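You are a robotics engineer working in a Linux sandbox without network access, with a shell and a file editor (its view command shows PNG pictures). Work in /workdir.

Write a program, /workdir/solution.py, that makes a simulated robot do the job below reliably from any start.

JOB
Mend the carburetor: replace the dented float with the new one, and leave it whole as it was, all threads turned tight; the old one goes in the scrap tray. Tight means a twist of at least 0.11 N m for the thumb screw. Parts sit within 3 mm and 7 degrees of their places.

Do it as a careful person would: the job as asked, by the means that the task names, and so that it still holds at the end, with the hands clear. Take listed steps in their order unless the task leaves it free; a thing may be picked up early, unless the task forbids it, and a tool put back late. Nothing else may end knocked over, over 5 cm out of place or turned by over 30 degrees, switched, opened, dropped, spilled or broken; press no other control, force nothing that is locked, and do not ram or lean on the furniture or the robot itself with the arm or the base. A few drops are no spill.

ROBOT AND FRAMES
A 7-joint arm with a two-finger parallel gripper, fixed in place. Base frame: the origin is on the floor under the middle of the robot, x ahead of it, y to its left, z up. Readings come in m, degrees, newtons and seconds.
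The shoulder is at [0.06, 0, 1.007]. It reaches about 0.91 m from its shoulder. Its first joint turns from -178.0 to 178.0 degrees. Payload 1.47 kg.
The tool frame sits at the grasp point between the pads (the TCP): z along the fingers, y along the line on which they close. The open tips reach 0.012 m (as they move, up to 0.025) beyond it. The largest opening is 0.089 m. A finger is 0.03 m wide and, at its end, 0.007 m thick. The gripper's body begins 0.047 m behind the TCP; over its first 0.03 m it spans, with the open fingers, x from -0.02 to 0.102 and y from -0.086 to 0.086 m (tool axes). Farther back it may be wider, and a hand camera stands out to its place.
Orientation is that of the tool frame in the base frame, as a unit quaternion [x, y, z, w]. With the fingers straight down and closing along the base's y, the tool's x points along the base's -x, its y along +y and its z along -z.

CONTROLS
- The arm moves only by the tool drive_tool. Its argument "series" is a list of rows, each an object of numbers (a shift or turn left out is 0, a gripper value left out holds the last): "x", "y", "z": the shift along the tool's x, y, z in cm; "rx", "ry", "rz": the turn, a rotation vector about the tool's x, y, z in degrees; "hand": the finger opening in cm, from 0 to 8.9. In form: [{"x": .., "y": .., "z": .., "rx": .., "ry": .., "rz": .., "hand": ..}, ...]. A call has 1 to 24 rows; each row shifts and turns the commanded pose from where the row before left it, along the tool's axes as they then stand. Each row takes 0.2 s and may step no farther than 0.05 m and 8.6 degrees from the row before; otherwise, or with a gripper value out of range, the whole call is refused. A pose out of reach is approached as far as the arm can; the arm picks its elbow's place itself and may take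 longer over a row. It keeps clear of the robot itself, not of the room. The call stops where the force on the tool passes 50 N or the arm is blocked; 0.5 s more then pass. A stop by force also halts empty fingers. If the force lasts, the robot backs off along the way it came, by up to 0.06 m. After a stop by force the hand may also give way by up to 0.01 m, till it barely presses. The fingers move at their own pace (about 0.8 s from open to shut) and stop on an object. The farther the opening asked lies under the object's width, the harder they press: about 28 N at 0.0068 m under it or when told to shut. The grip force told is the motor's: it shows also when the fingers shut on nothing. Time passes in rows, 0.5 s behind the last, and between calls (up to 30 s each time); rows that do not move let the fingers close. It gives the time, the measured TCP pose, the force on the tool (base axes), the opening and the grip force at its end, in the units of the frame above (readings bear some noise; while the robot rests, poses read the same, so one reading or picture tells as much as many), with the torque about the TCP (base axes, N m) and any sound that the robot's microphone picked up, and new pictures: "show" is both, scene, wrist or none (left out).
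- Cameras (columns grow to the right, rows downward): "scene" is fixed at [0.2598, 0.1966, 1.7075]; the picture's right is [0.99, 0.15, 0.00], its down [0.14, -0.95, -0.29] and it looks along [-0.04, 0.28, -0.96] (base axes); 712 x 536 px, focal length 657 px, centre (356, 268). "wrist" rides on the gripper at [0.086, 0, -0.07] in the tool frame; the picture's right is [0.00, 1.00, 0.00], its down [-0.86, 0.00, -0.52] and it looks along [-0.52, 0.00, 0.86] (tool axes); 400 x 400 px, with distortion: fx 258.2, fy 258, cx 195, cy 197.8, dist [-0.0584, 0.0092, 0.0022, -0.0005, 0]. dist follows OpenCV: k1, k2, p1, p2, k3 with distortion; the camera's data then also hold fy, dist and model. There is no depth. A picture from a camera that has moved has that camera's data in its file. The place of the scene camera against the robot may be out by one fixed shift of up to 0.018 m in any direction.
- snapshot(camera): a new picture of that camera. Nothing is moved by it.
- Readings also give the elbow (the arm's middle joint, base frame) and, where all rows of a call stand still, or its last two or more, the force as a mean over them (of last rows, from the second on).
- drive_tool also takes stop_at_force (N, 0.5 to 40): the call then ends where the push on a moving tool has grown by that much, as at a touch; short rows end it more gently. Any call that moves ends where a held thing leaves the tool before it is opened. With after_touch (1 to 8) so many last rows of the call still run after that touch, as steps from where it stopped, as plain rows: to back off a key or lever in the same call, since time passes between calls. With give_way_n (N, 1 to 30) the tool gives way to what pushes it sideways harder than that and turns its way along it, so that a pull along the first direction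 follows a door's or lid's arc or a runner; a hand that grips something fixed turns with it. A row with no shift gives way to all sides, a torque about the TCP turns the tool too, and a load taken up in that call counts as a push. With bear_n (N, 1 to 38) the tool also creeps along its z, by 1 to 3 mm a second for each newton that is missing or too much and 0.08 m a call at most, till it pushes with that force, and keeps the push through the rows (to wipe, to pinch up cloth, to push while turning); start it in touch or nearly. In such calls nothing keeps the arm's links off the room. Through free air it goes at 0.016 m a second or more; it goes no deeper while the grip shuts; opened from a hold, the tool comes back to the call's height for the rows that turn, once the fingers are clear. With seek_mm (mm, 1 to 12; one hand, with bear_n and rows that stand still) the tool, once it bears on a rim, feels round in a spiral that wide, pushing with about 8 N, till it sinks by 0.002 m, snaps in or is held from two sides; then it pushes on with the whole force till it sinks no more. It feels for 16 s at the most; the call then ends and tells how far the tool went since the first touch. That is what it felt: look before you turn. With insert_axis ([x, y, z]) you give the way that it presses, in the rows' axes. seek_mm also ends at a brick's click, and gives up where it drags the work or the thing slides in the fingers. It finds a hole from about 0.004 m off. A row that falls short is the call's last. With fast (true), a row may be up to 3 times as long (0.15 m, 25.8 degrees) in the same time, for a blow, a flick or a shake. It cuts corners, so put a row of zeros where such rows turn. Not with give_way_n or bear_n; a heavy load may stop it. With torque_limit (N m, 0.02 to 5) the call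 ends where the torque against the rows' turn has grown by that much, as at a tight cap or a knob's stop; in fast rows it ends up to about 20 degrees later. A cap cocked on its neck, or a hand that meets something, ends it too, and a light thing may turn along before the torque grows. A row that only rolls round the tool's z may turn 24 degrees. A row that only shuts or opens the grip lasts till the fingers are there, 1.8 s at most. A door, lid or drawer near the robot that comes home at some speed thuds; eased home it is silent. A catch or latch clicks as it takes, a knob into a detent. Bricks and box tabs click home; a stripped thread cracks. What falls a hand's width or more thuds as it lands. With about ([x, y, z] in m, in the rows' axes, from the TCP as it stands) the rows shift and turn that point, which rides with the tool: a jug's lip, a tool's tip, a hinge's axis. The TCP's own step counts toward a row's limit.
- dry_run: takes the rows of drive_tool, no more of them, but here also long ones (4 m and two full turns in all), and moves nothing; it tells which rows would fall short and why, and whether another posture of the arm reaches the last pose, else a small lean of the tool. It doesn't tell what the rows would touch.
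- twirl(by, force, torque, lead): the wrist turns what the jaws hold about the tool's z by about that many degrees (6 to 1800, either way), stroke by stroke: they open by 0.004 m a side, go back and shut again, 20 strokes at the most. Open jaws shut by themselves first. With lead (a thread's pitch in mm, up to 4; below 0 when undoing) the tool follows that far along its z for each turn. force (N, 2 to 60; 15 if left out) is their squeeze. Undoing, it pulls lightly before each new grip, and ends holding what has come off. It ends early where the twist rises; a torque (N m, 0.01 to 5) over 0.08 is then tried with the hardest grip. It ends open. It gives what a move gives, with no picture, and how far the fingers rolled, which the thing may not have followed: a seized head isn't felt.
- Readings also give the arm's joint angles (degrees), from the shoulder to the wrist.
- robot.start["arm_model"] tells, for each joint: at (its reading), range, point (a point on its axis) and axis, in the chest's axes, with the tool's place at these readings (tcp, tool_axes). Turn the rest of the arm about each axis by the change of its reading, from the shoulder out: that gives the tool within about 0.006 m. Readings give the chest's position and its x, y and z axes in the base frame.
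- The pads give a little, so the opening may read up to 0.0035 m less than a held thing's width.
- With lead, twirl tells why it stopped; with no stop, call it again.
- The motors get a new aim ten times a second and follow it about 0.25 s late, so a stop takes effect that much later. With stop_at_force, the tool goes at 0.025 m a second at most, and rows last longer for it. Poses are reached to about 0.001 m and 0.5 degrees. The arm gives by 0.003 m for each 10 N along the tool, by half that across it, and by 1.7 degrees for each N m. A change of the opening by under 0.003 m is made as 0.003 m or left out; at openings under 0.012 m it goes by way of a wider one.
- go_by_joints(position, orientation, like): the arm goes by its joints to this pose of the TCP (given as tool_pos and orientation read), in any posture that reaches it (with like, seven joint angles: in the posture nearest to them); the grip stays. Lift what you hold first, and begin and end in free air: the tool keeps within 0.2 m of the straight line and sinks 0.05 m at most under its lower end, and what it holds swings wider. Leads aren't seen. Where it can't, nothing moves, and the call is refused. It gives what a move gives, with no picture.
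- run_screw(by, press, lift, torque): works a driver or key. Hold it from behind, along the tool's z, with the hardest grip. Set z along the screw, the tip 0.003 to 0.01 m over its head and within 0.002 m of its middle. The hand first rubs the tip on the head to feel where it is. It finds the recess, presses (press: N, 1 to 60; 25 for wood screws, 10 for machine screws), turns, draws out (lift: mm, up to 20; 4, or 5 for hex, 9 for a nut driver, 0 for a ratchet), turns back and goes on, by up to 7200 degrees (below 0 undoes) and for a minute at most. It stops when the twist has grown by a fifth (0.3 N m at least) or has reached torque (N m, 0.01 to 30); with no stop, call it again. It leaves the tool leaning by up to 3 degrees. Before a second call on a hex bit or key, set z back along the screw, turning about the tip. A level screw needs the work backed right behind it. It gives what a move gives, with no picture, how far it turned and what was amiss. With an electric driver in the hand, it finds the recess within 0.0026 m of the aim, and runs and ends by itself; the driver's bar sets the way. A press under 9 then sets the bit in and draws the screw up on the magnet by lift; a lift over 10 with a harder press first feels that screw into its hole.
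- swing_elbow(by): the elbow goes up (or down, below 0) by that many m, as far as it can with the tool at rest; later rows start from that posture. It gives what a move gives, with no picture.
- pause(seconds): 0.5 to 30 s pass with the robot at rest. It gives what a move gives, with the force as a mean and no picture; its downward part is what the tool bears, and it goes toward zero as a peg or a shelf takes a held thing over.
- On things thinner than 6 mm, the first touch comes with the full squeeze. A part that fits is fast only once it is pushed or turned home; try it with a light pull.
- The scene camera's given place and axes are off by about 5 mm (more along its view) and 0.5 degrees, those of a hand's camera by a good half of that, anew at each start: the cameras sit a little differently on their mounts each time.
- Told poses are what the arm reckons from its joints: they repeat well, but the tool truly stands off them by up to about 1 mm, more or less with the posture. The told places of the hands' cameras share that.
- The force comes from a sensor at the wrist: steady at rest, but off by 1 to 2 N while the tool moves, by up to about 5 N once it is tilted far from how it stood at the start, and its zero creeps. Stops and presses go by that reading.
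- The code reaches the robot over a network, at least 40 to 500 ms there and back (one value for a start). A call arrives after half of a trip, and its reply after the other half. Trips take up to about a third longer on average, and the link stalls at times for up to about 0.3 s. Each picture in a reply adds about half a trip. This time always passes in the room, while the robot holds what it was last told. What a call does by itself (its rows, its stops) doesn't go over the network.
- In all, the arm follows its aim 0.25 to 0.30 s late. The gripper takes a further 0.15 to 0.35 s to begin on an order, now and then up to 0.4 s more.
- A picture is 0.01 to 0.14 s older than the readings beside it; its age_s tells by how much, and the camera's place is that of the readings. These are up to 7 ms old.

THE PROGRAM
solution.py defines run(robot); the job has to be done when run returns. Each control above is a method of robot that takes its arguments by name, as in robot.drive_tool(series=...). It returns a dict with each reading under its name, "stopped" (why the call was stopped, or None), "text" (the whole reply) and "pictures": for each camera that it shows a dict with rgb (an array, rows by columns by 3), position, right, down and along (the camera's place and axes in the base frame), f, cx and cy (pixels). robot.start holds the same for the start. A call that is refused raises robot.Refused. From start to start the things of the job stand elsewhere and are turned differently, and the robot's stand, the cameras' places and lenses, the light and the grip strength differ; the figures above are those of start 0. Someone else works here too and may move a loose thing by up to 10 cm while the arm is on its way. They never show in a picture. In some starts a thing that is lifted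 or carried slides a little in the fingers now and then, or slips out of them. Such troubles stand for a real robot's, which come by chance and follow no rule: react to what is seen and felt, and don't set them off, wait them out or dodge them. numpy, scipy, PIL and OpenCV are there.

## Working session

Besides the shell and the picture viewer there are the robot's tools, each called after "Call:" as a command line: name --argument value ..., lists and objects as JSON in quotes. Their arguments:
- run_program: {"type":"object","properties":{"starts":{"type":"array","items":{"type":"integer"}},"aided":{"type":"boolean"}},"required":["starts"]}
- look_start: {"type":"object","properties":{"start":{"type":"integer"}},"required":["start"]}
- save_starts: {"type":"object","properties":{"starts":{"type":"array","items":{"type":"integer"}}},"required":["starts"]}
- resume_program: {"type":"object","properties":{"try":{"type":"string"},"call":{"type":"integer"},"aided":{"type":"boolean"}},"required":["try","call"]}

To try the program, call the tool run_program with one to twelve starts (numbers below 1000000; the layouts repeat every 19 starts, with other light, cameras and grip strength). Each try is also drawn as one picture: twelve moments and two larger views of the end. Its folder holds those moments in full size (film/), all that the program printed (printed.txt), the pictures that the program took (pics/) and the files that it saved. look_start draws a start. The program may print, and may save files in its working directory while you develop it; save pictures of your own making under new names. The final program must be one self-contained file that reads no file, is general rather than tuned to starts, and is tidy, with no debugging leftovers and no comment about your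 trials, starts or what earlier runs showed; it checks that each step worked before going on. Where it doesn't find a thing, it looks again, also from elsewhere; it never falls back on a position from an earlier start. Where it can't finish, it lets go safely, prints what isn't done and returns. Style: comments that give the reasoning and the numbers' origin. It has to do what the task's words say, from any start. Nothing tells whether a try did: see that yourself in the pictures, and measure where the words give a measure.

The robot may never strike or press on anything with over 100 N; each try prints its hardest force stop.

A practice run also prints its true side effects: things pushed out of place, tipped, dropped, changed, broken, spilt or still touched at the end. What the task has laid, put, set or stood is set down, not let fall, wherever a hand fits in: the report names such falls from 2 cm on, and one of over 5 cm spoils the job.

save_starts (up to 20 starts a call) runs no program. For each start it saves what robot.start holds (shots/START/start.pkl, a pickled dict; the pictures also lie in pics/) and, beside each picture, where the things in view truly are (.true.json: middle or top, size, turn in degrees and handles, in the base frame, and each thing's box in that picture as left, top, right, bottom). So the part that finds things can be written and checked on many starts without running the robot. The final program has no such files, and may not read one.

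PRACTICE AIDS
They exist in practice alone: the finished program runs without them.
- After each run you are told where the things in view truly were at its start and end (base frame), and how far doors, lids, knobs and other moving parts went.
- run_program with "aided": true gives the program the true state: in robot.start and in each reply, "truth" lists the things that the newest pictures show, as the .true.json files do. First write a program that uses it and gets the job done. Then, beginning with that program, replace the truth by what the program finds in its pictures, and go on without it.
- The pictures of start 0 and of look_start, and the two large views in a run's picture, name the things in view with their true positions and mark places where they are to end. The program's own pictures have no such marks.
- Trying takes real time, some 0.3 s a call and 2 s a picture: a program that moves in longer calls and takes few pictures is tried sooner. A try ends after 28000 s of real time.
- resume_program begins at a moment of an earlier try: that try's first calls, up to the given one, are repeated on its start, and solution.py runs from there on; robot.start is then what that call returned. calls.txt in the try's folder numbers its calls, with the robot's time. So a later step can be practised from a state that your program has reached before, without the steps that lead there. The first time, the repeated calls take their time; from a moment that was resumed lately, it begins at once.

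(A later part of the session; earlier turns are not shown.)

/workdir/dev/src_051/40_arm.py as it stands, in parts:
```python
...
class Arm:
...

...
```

View /workdir/v/all_142.png

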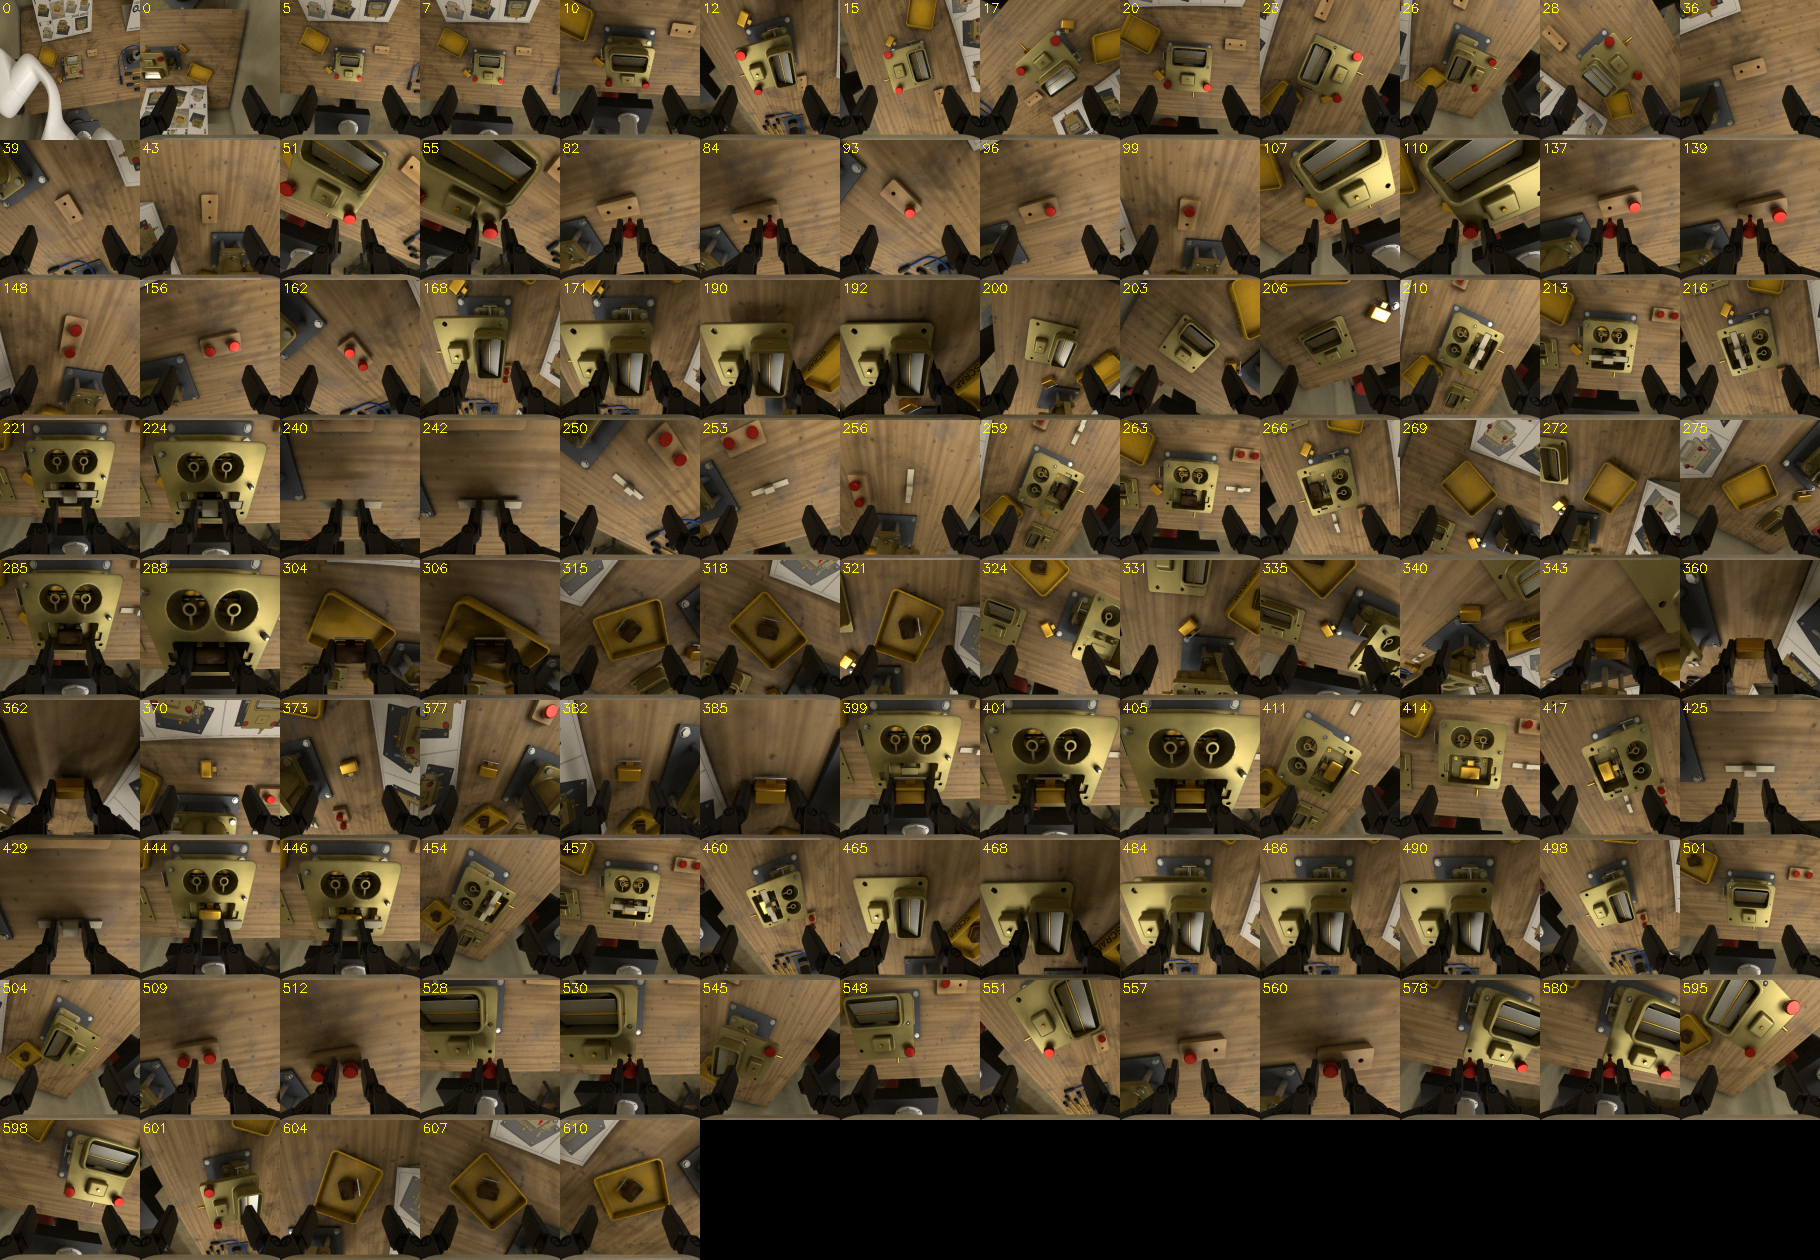

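View /workdir/v/all_131.png

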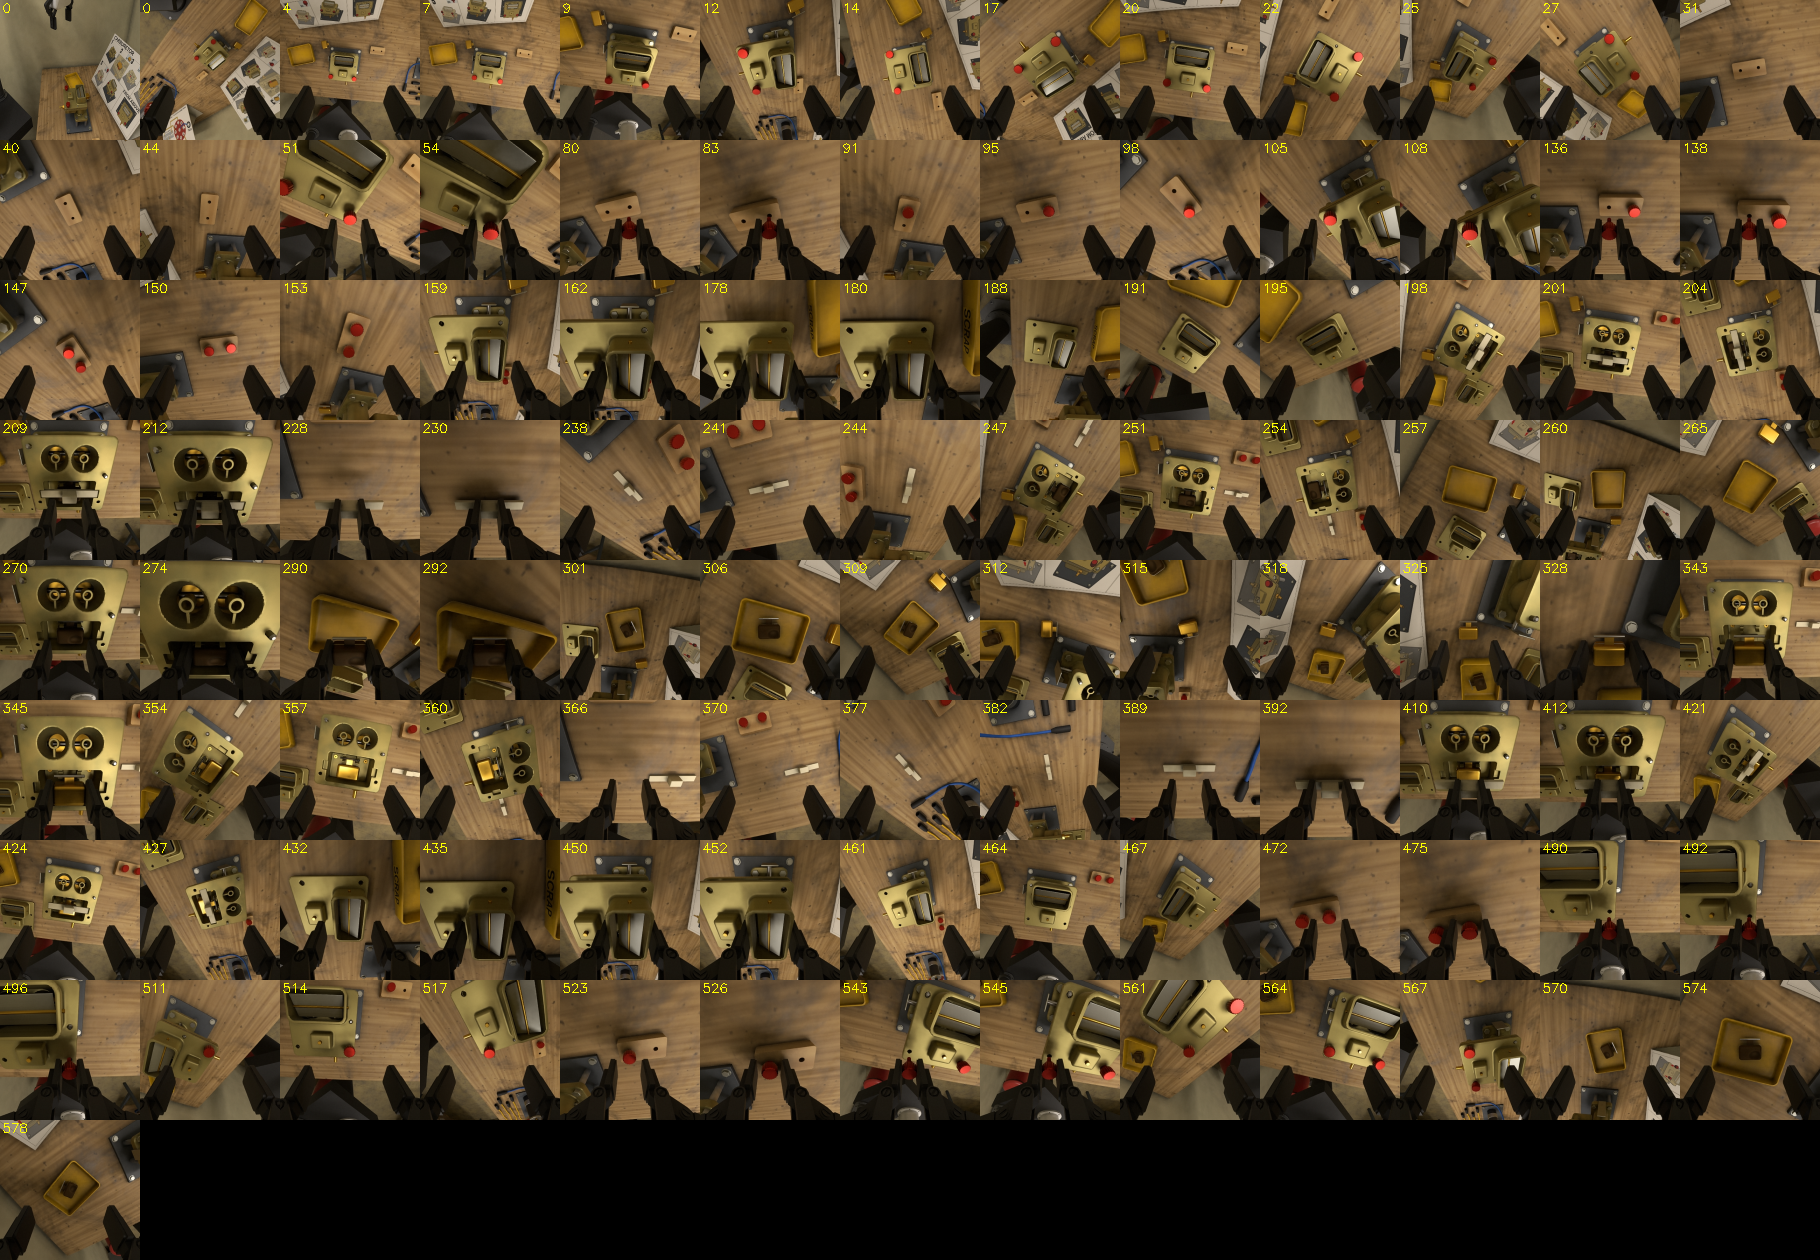

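View /workdir/v/all_134.png

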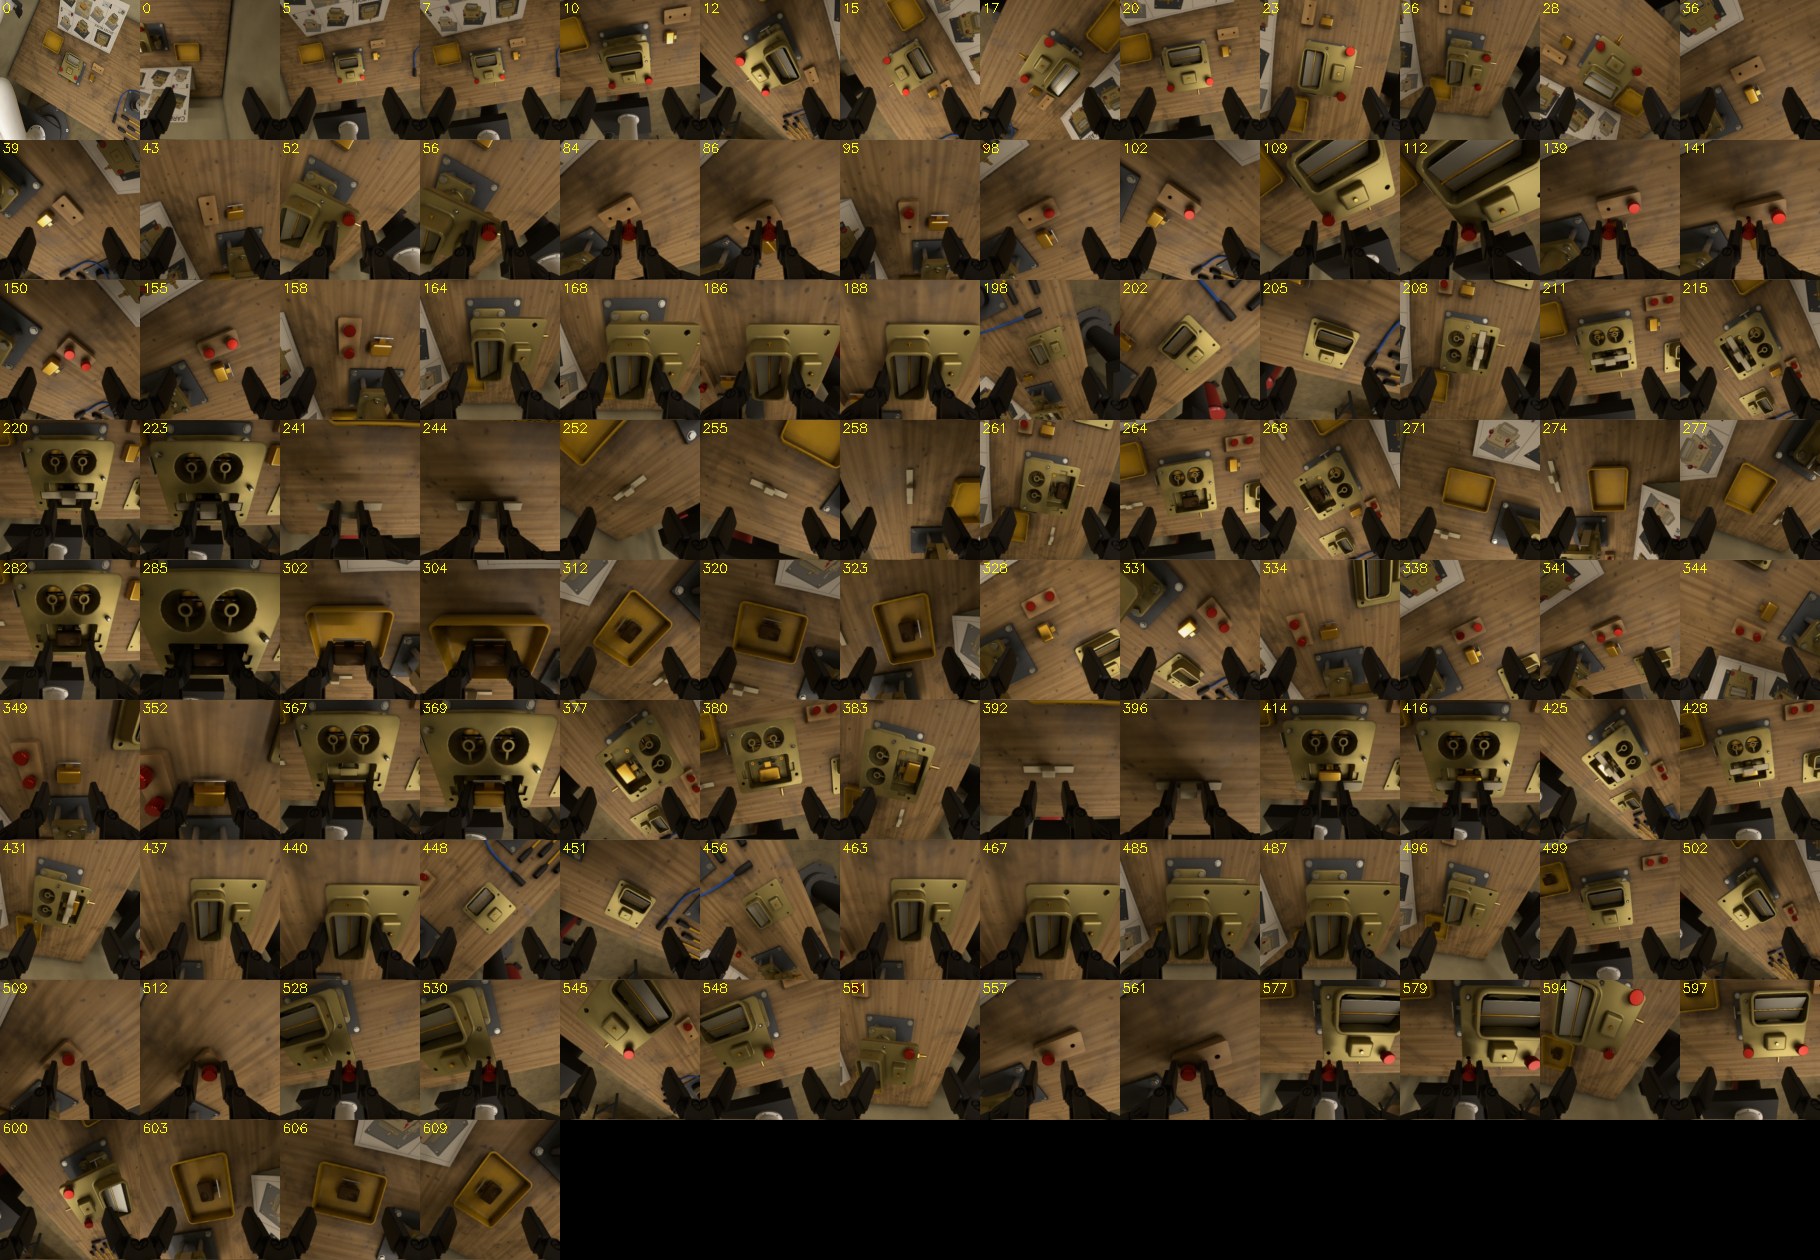

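View /workdir/v/all_136.png

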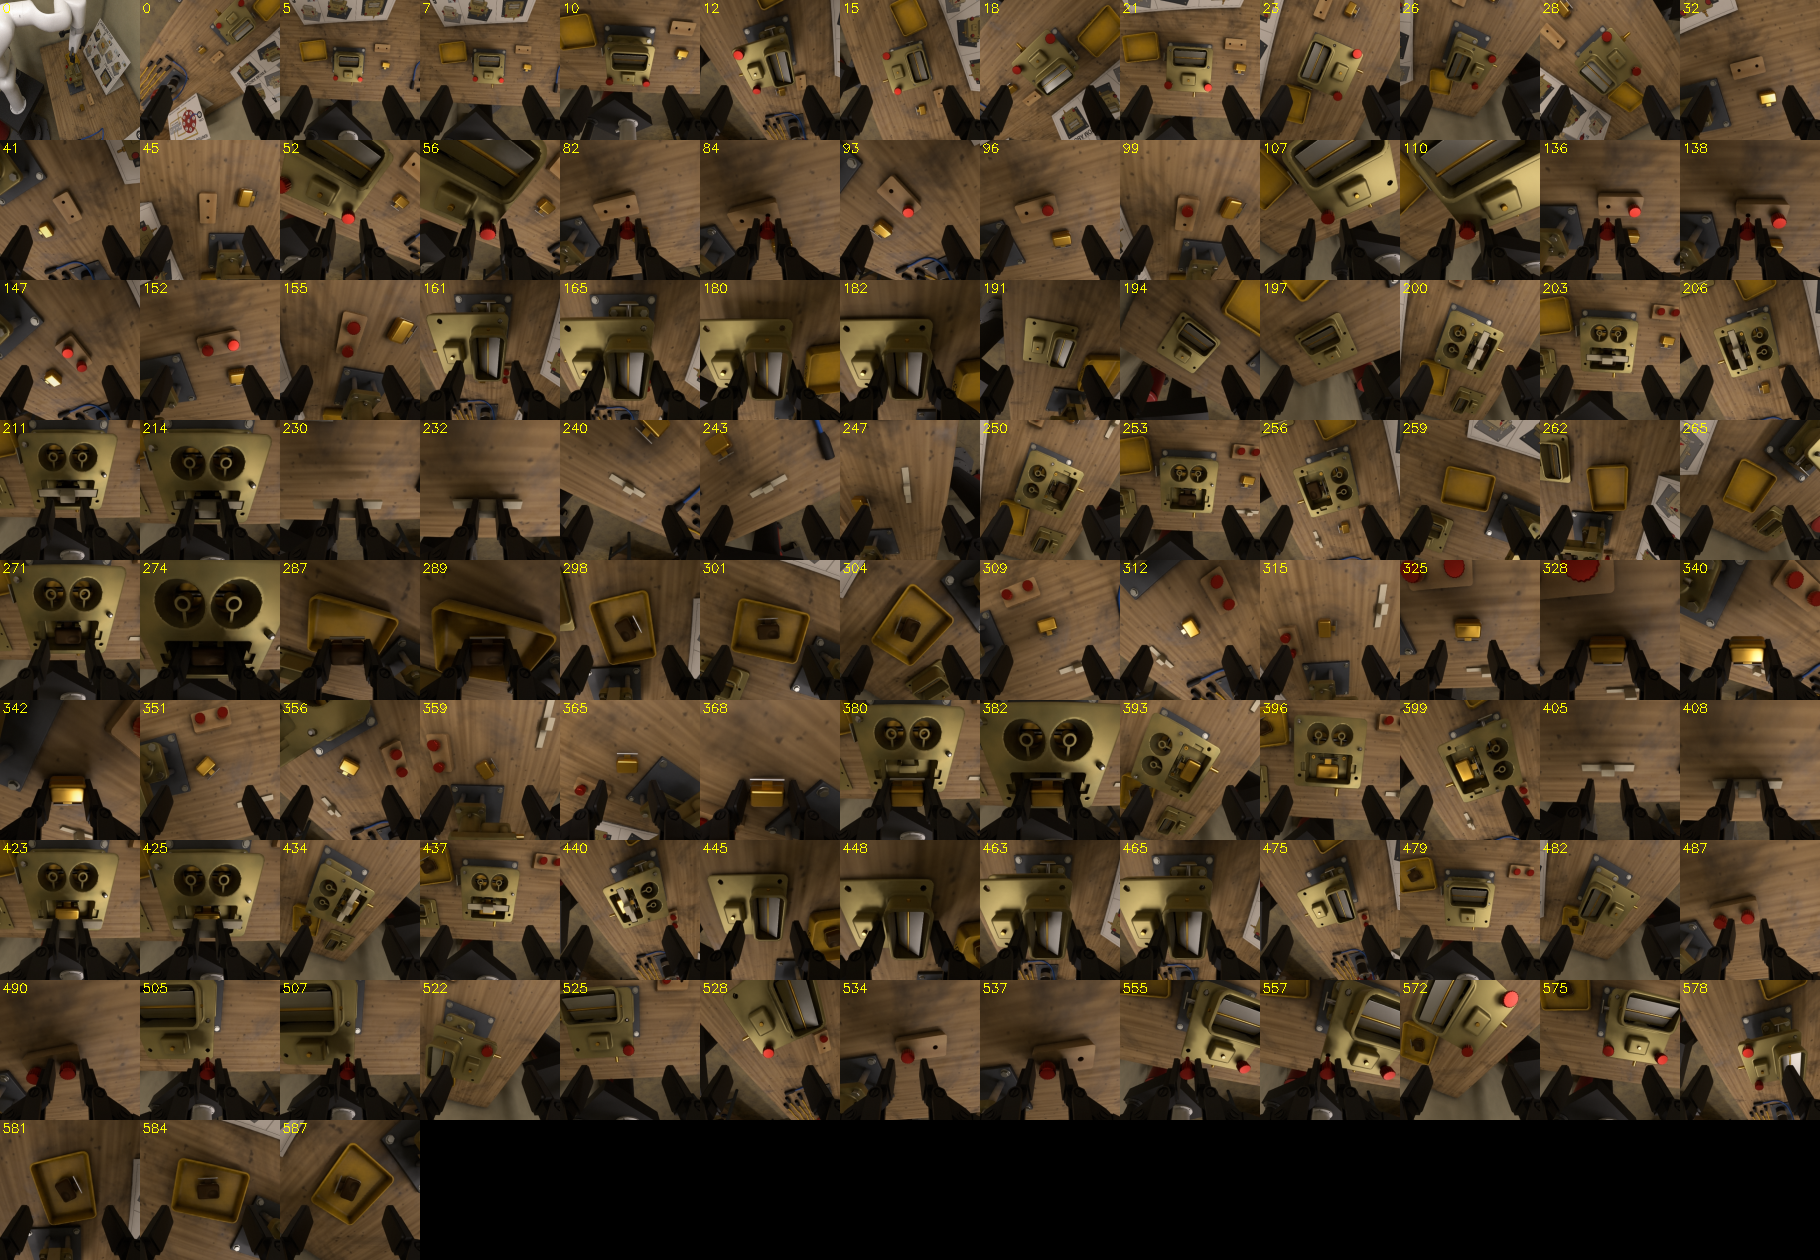

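View /workdir/v/all_137.png

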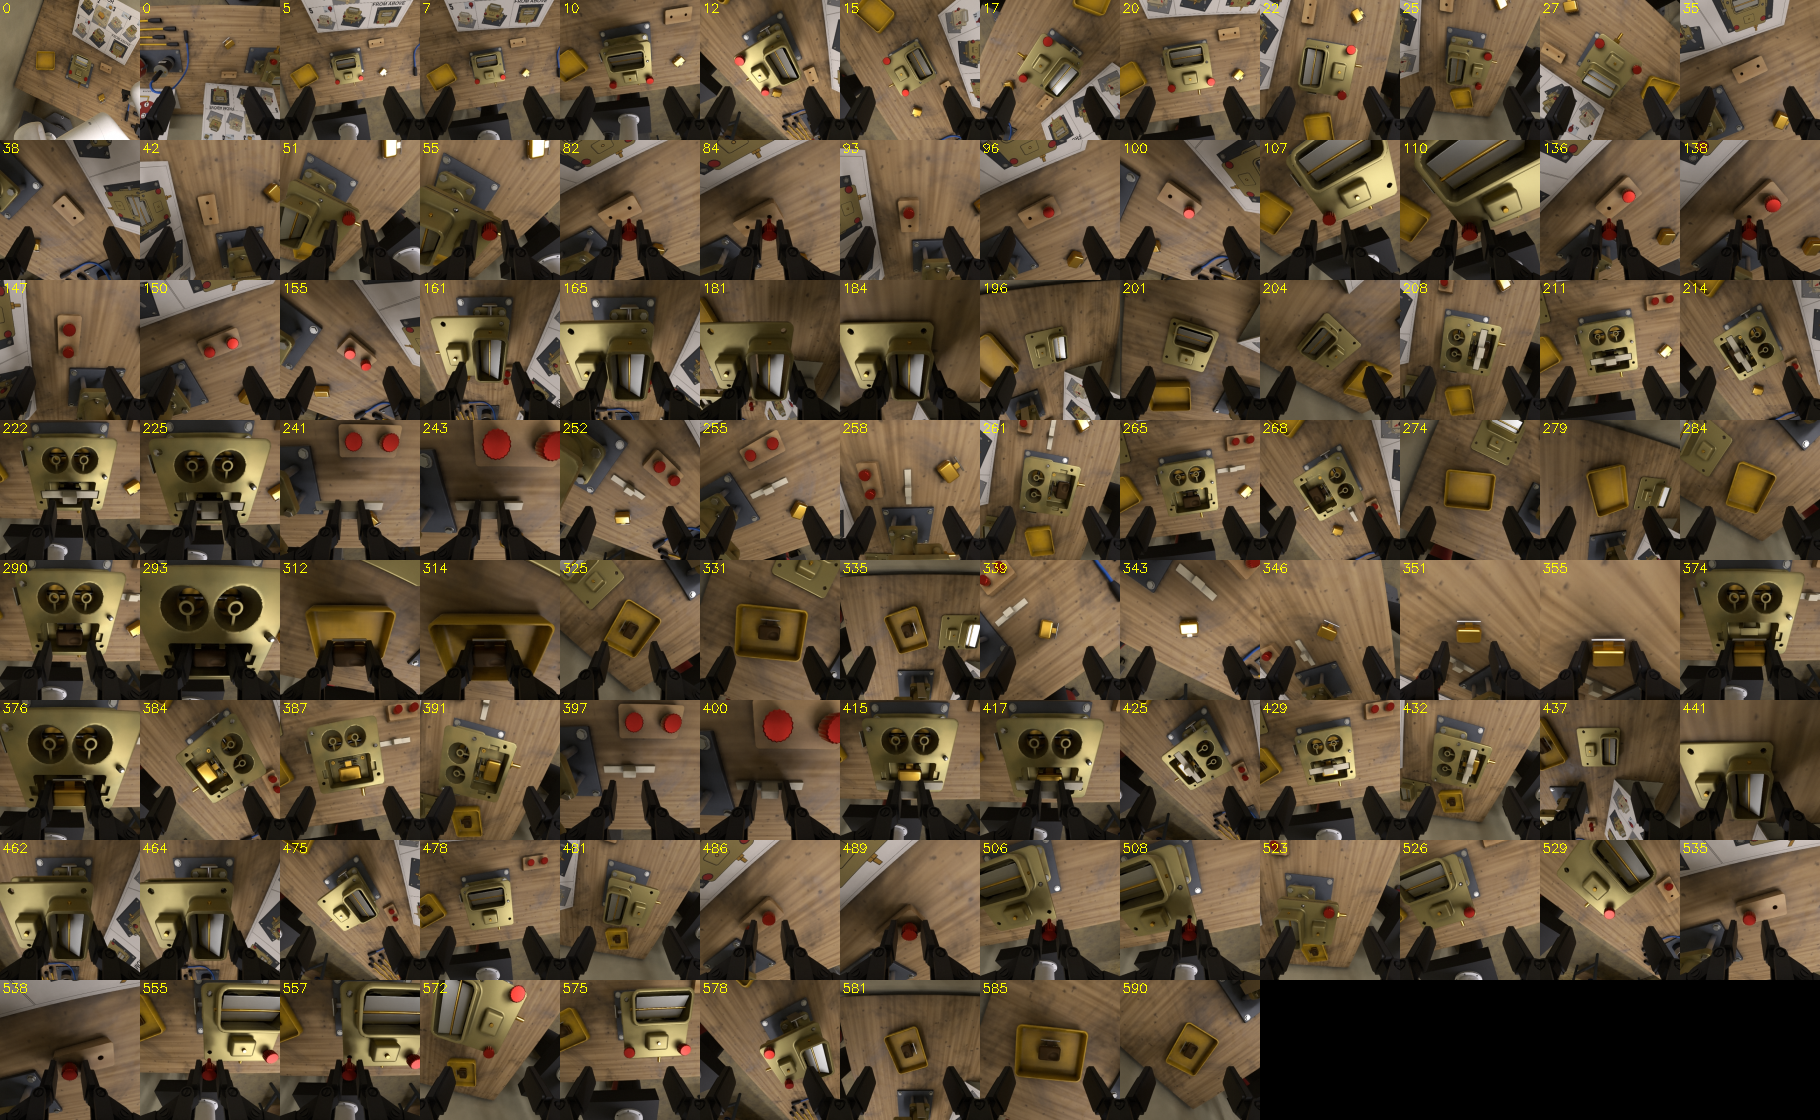

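View /workdir/v/all_139.png

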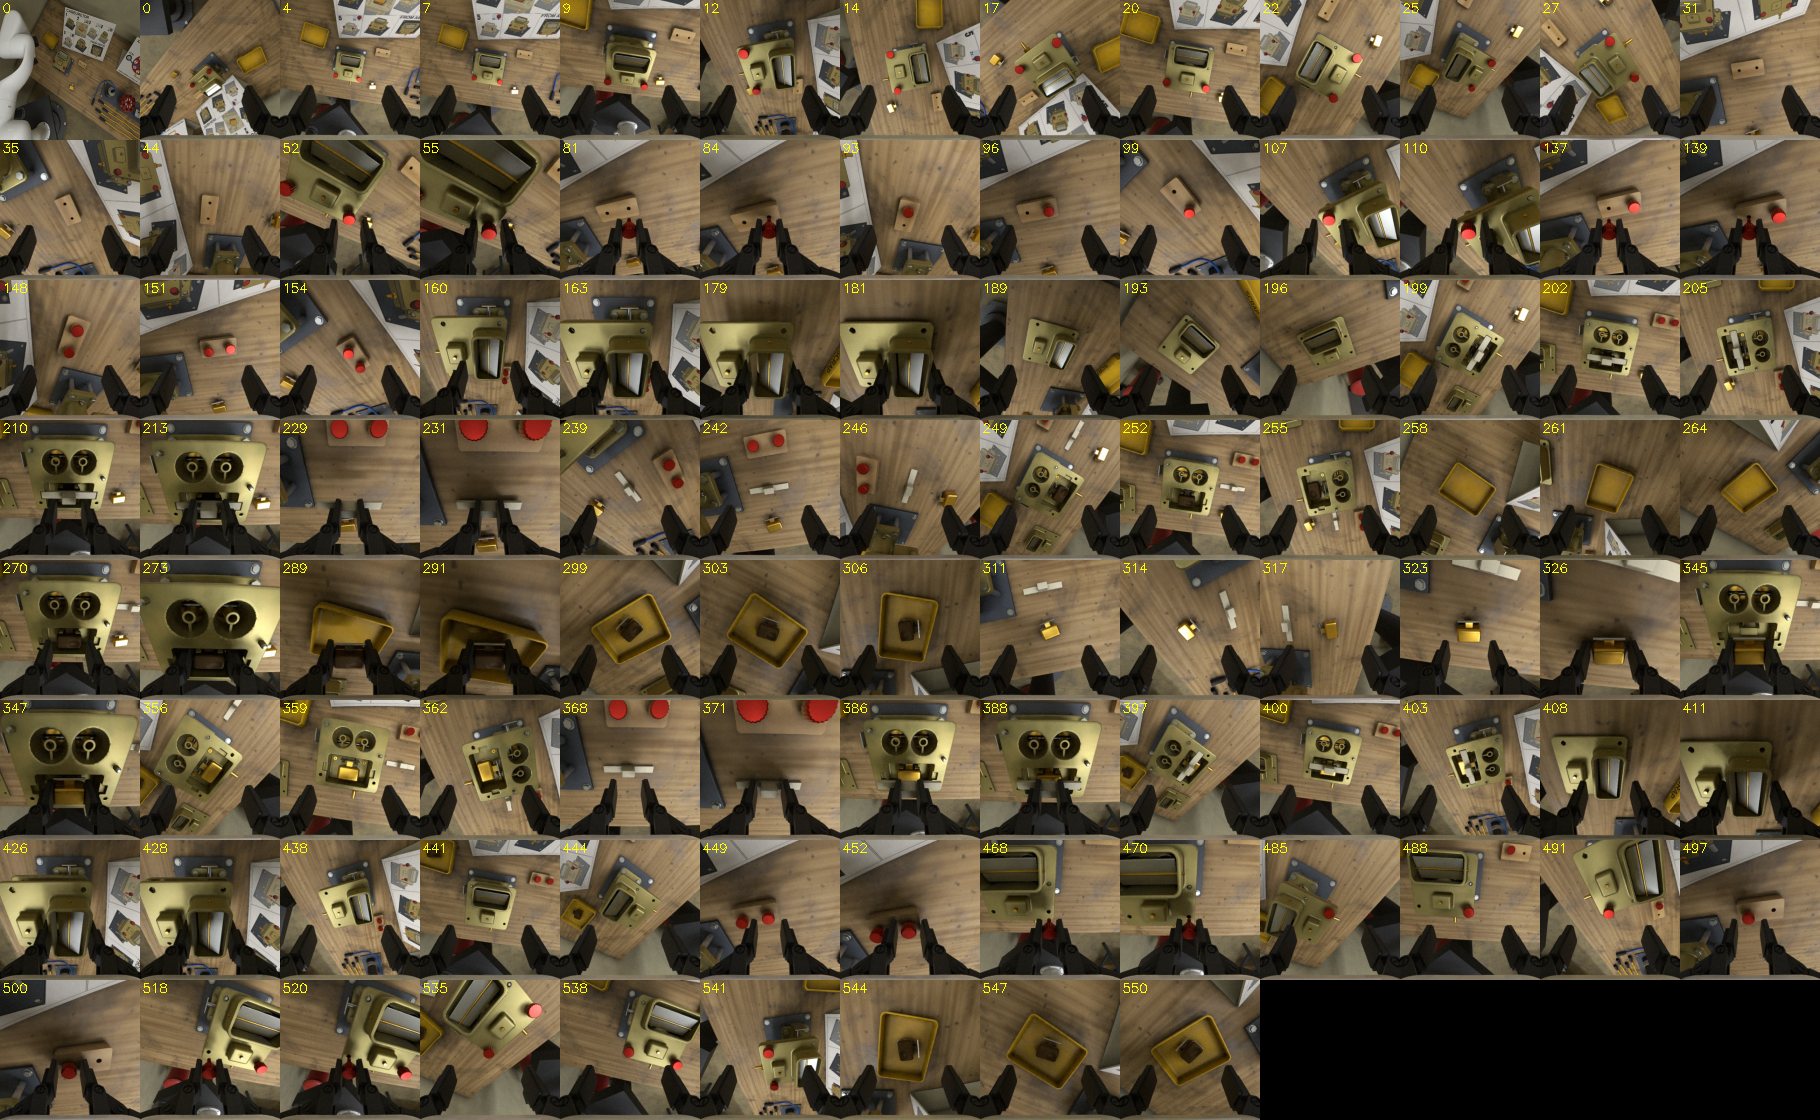

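View /workdir/v/all_140.png

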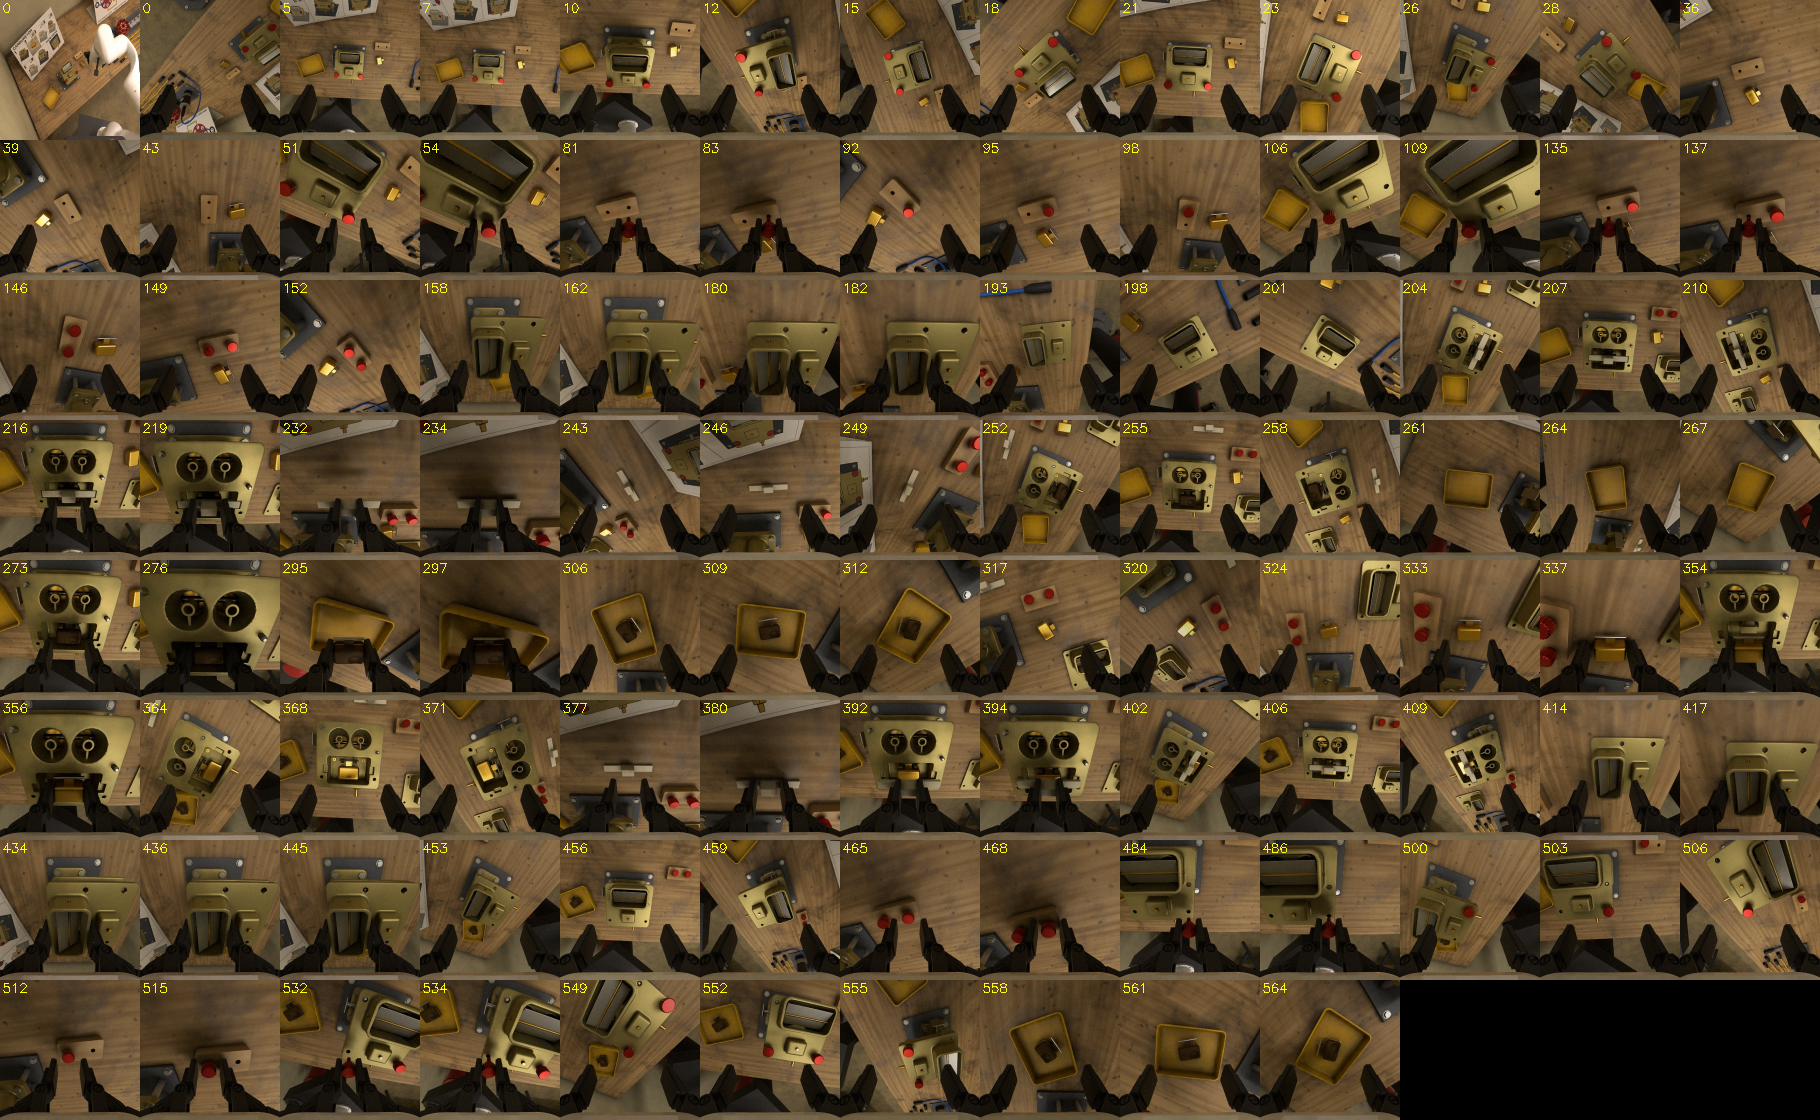

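View /workdir/v/all_141.png

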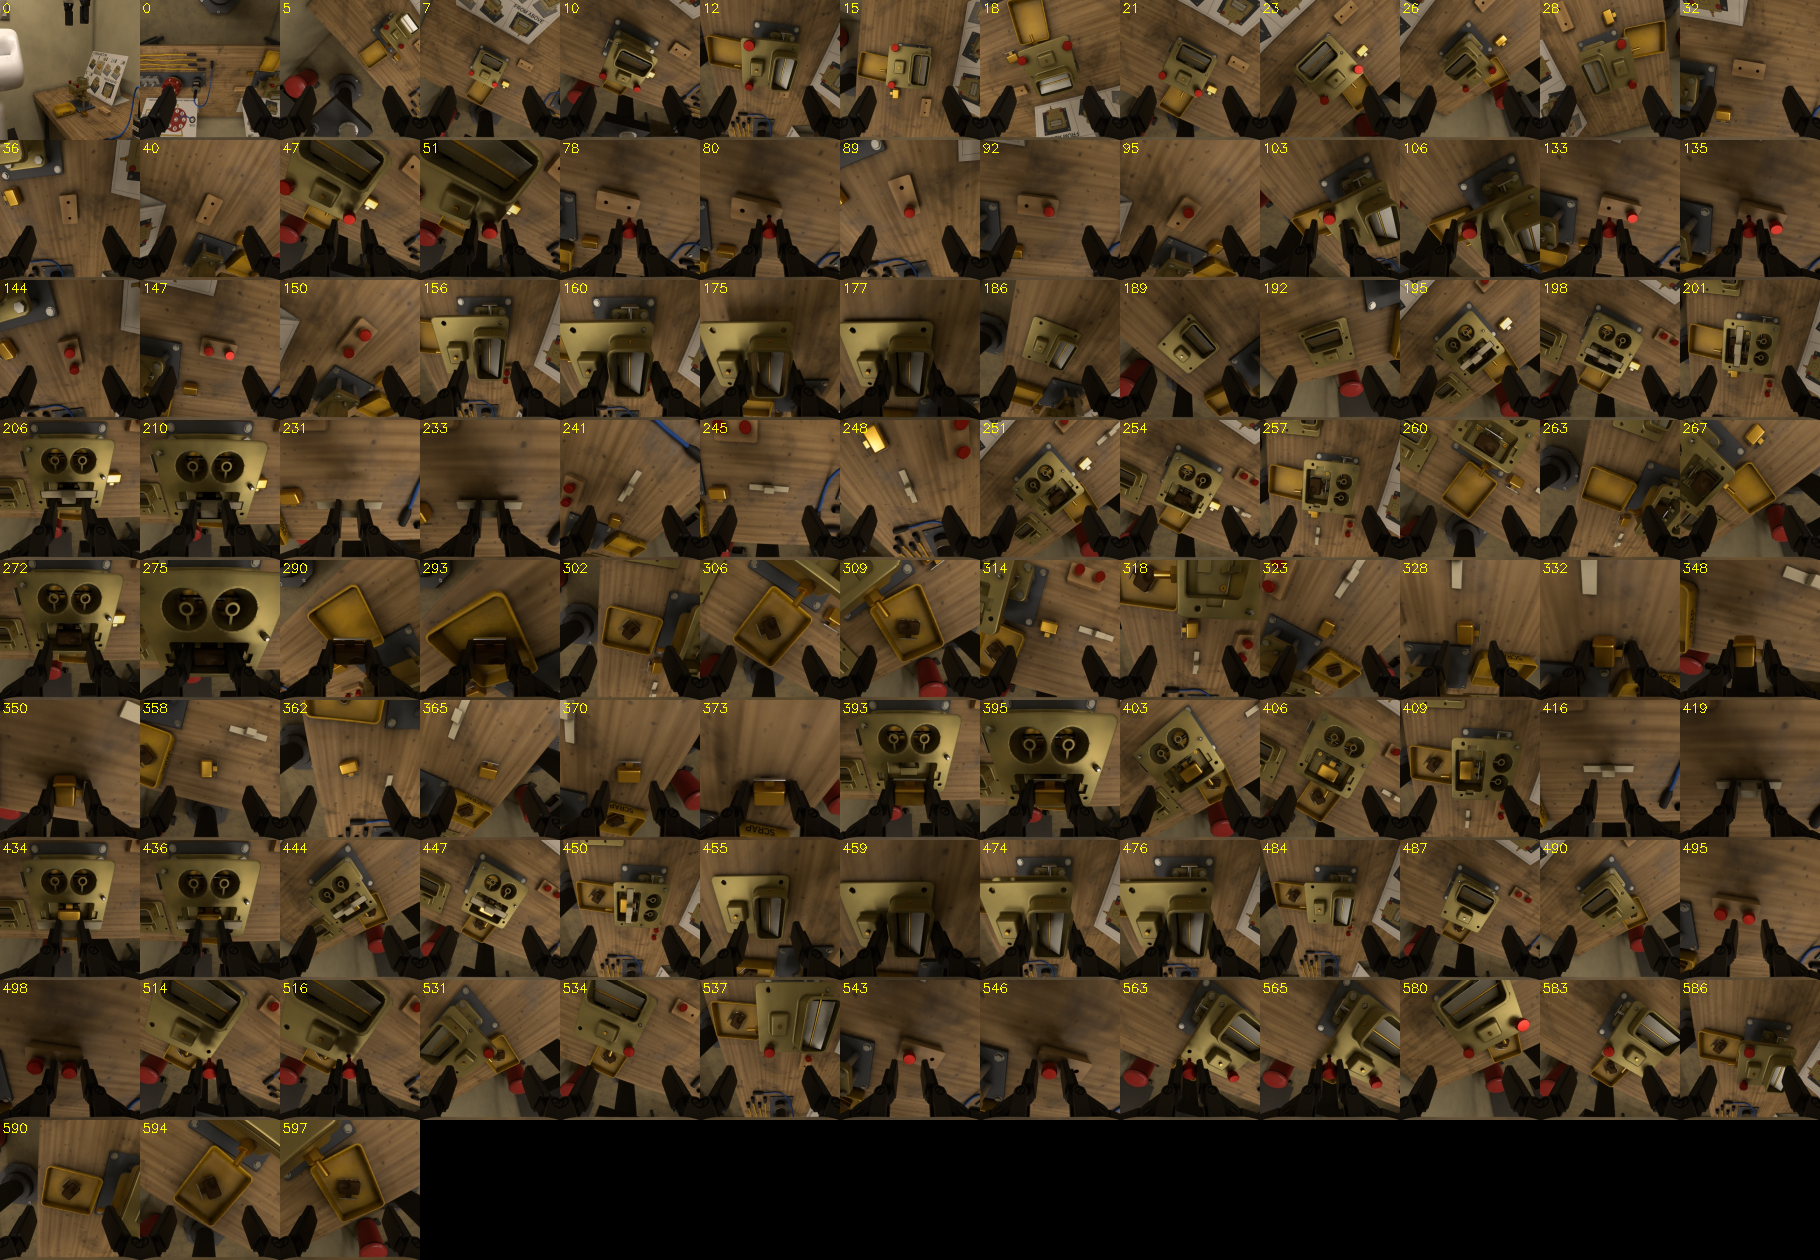

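```bash
cd /workdir && python3 - <<'EOF'
import cv2,numpy as np,json
rows=[('138',[323,338,348,351,369]),('134',[205,437,440,448,451]),('135',[248,374,387,436,440]),('131',[241,357,366,370,389])]
out=[]
for s,ns in rows:
    r=[]
    for n in ns:
        f=f'runs/051_start{s}/pics/{n:03d}_wrist.png'
        im=cv2.resize(cv2.imread(f),(340,340)); cv2.putText(im,f'{s}:{n}',(4,16),0,0.55,(0,255,255),2); r.append(im)
        j=json.load(open(f[:-3]+'json')); print(s,n,np.round(j['position'],3),{k:v for k,v in j.items() if k in('clock','time','age_s')})
    out.append(np.hstack(r))
cv2.imwrite('v/m.png',np.vstack(out))
# the seated float and baffle of all twelve tries, at full size
EOF
python3 - <<'EOF'
import cv2,numpy as np
P={131:(357,424),132:(389,431),133:(398,440),134:(380,428),135:(426,486),136:(396,437),137:(387,429),138:(403,445),139:(359,400),140:(368,406),141:(406,447),142:(414,457)}
T=[]
for s,ns in P.items():
    for n in ns:
        im=cv2.imread(f'/workdir/runs/051_start{s}/pics/{n:03d}_wrist.png')[70:310,75:315]
        im=cv2.resize(im,(280,280)); cv2.putText(im,f'{s}:{n}',(4,16),0,0.55,(0,255,255),2); T.append(im)
cv2.imwrite('/workdir/v/seat.png',np.vstack([np.hstack(T[i:i+6]) for i in range(0,24,6)]))
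EOF
sed -n 300,335p runs/051_start138/calls.txt | tr '\n' ';'; echo; sed -n 400,430p runs/051_start134/calls.txt | tr '\n' ';'
```

```text
138 323 [ 0.516 -0.081  0.94 ] {'age_s': 0.089}
138 338 [ 0.489 -0.157  0.816] {'age_s': 0.084}
138 348 [ 0.517 -0.075  0.94 ] {'age_s': 0.076}
138 351 [0.531 0.013 0.919] {'age_s': 0.08}
138 369 [ 0.56  -0.121  0.865] {'age_s': 0.074}
134 205 [ 0.473 -0.284  0.926] {'age_s': 0.045}
134 437 [ 0.396 -0.409  0.863] {'age_s': 0.029}
134 440 [ 0.396 -0.409  0.83 ] {'age_s': 0.05}
134 448 [ 0.385 -0.34   0.997] {'age_s': 0.053}
134 451 [ 0.463 -0.267  0.972] {'age_s': 0.032}
135 248 [0.298 0.656 0.922] {'age_s': 0.014}
135 374 [0.195 0.632 0.799] {'age_s': 0.042}
135 387 [0.165 0.586 0.919] {'age_s': 0.016}
135 436 [0.333 0.647 0.866] {'age_s': 0.013}
135 440 [0.28  0.61  0.965] {'age_s': 0.026}
131 241 [0.515 0.282 0.922] {'age_s': 0.043}
131 357 [0.34  0.392 0.993] {'age_s': 0.03}
131 366 [0.511 0.304 0.866] {'age_s': 0.047}
131 370 [0.472 0.257 0.965] {'age_s': 0.05}
131 389 [0.555 0.228 0.866] {'age_s': 0.047}
300 718.9 s dry_run;301 723.3 s drive_tool;302 724.1 s drive_tool;303 751.3 s dry_run;304 752.7 s drive_tool;305 752.8 s dry_run;306 753.8 s drive_tool;307 754.5 s drive_tool;308 755.4 s drive_tool;309 758.6 s drive_tool;310 759.4 s drive_tool;311 761.4 s drive_tool;312 764.4 s drive_tool;313 764.7 s dry_run;314 764.8 s dry_run;315 765.6 s drive_tool;316 768.0 s drive_tool;317 768.1 s dry_run;318 769.5 s drive_tool;319 771.3 s drive_tool;320 772.1 s drive_tool;321 779.3 s dry_run;322 782.3 s drive_tool;323 783.1 s drive_tool;324 783.2 s dry_run;325 787.6 s drive_tool;326 788.4 s drive_tool;327 812.9 s dry_run;328 816.1 s drive_tool;329 816.9 s drive_tool;330 817.4 s dry_run;331 818.7 s drive_tool;332 819.5 s drive_tool;333 819.7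 s dry_run;334 822.2 s drive_tool;335 823.0 s drive_tool;
400 954.0 s dry_run;401 957.2 s drive_tool;402 959.1 s drive_tool;403 960.3 s drive_tool;404 962.9 s drive_tool;405 963.8 s drive_tool;406 965.0 s drive_tool;407 967.0 s drive_tool;408 969.0 s drive_tool;409 970.6 s drive_tool;410 970.9 s dry_run;411 973.5 s drive_tool;412 975.3 s drive_tool;413 976.3 s drive_tool;414 978.8 s dry_run;415 982.0 s drive_tool;416 983.0 s drive_tool;417 983.4 s dry_run;418 984.4 s drive_tool;419 989.0 s drive_tool;420 990.0 s drive_tool;421 991.0 s drive_tool;422 996.9 s dry_run;423 998.4 s drive_tool;424 998.7 s dry_run;425 999.8 s drive_tool;426 1001.6 s drive_tool;427 1003.2 s drive_tool;428 1004.2 s drive_tool;429 1005.4 s drive_tool;430 1008.0 s drive_tool;
```

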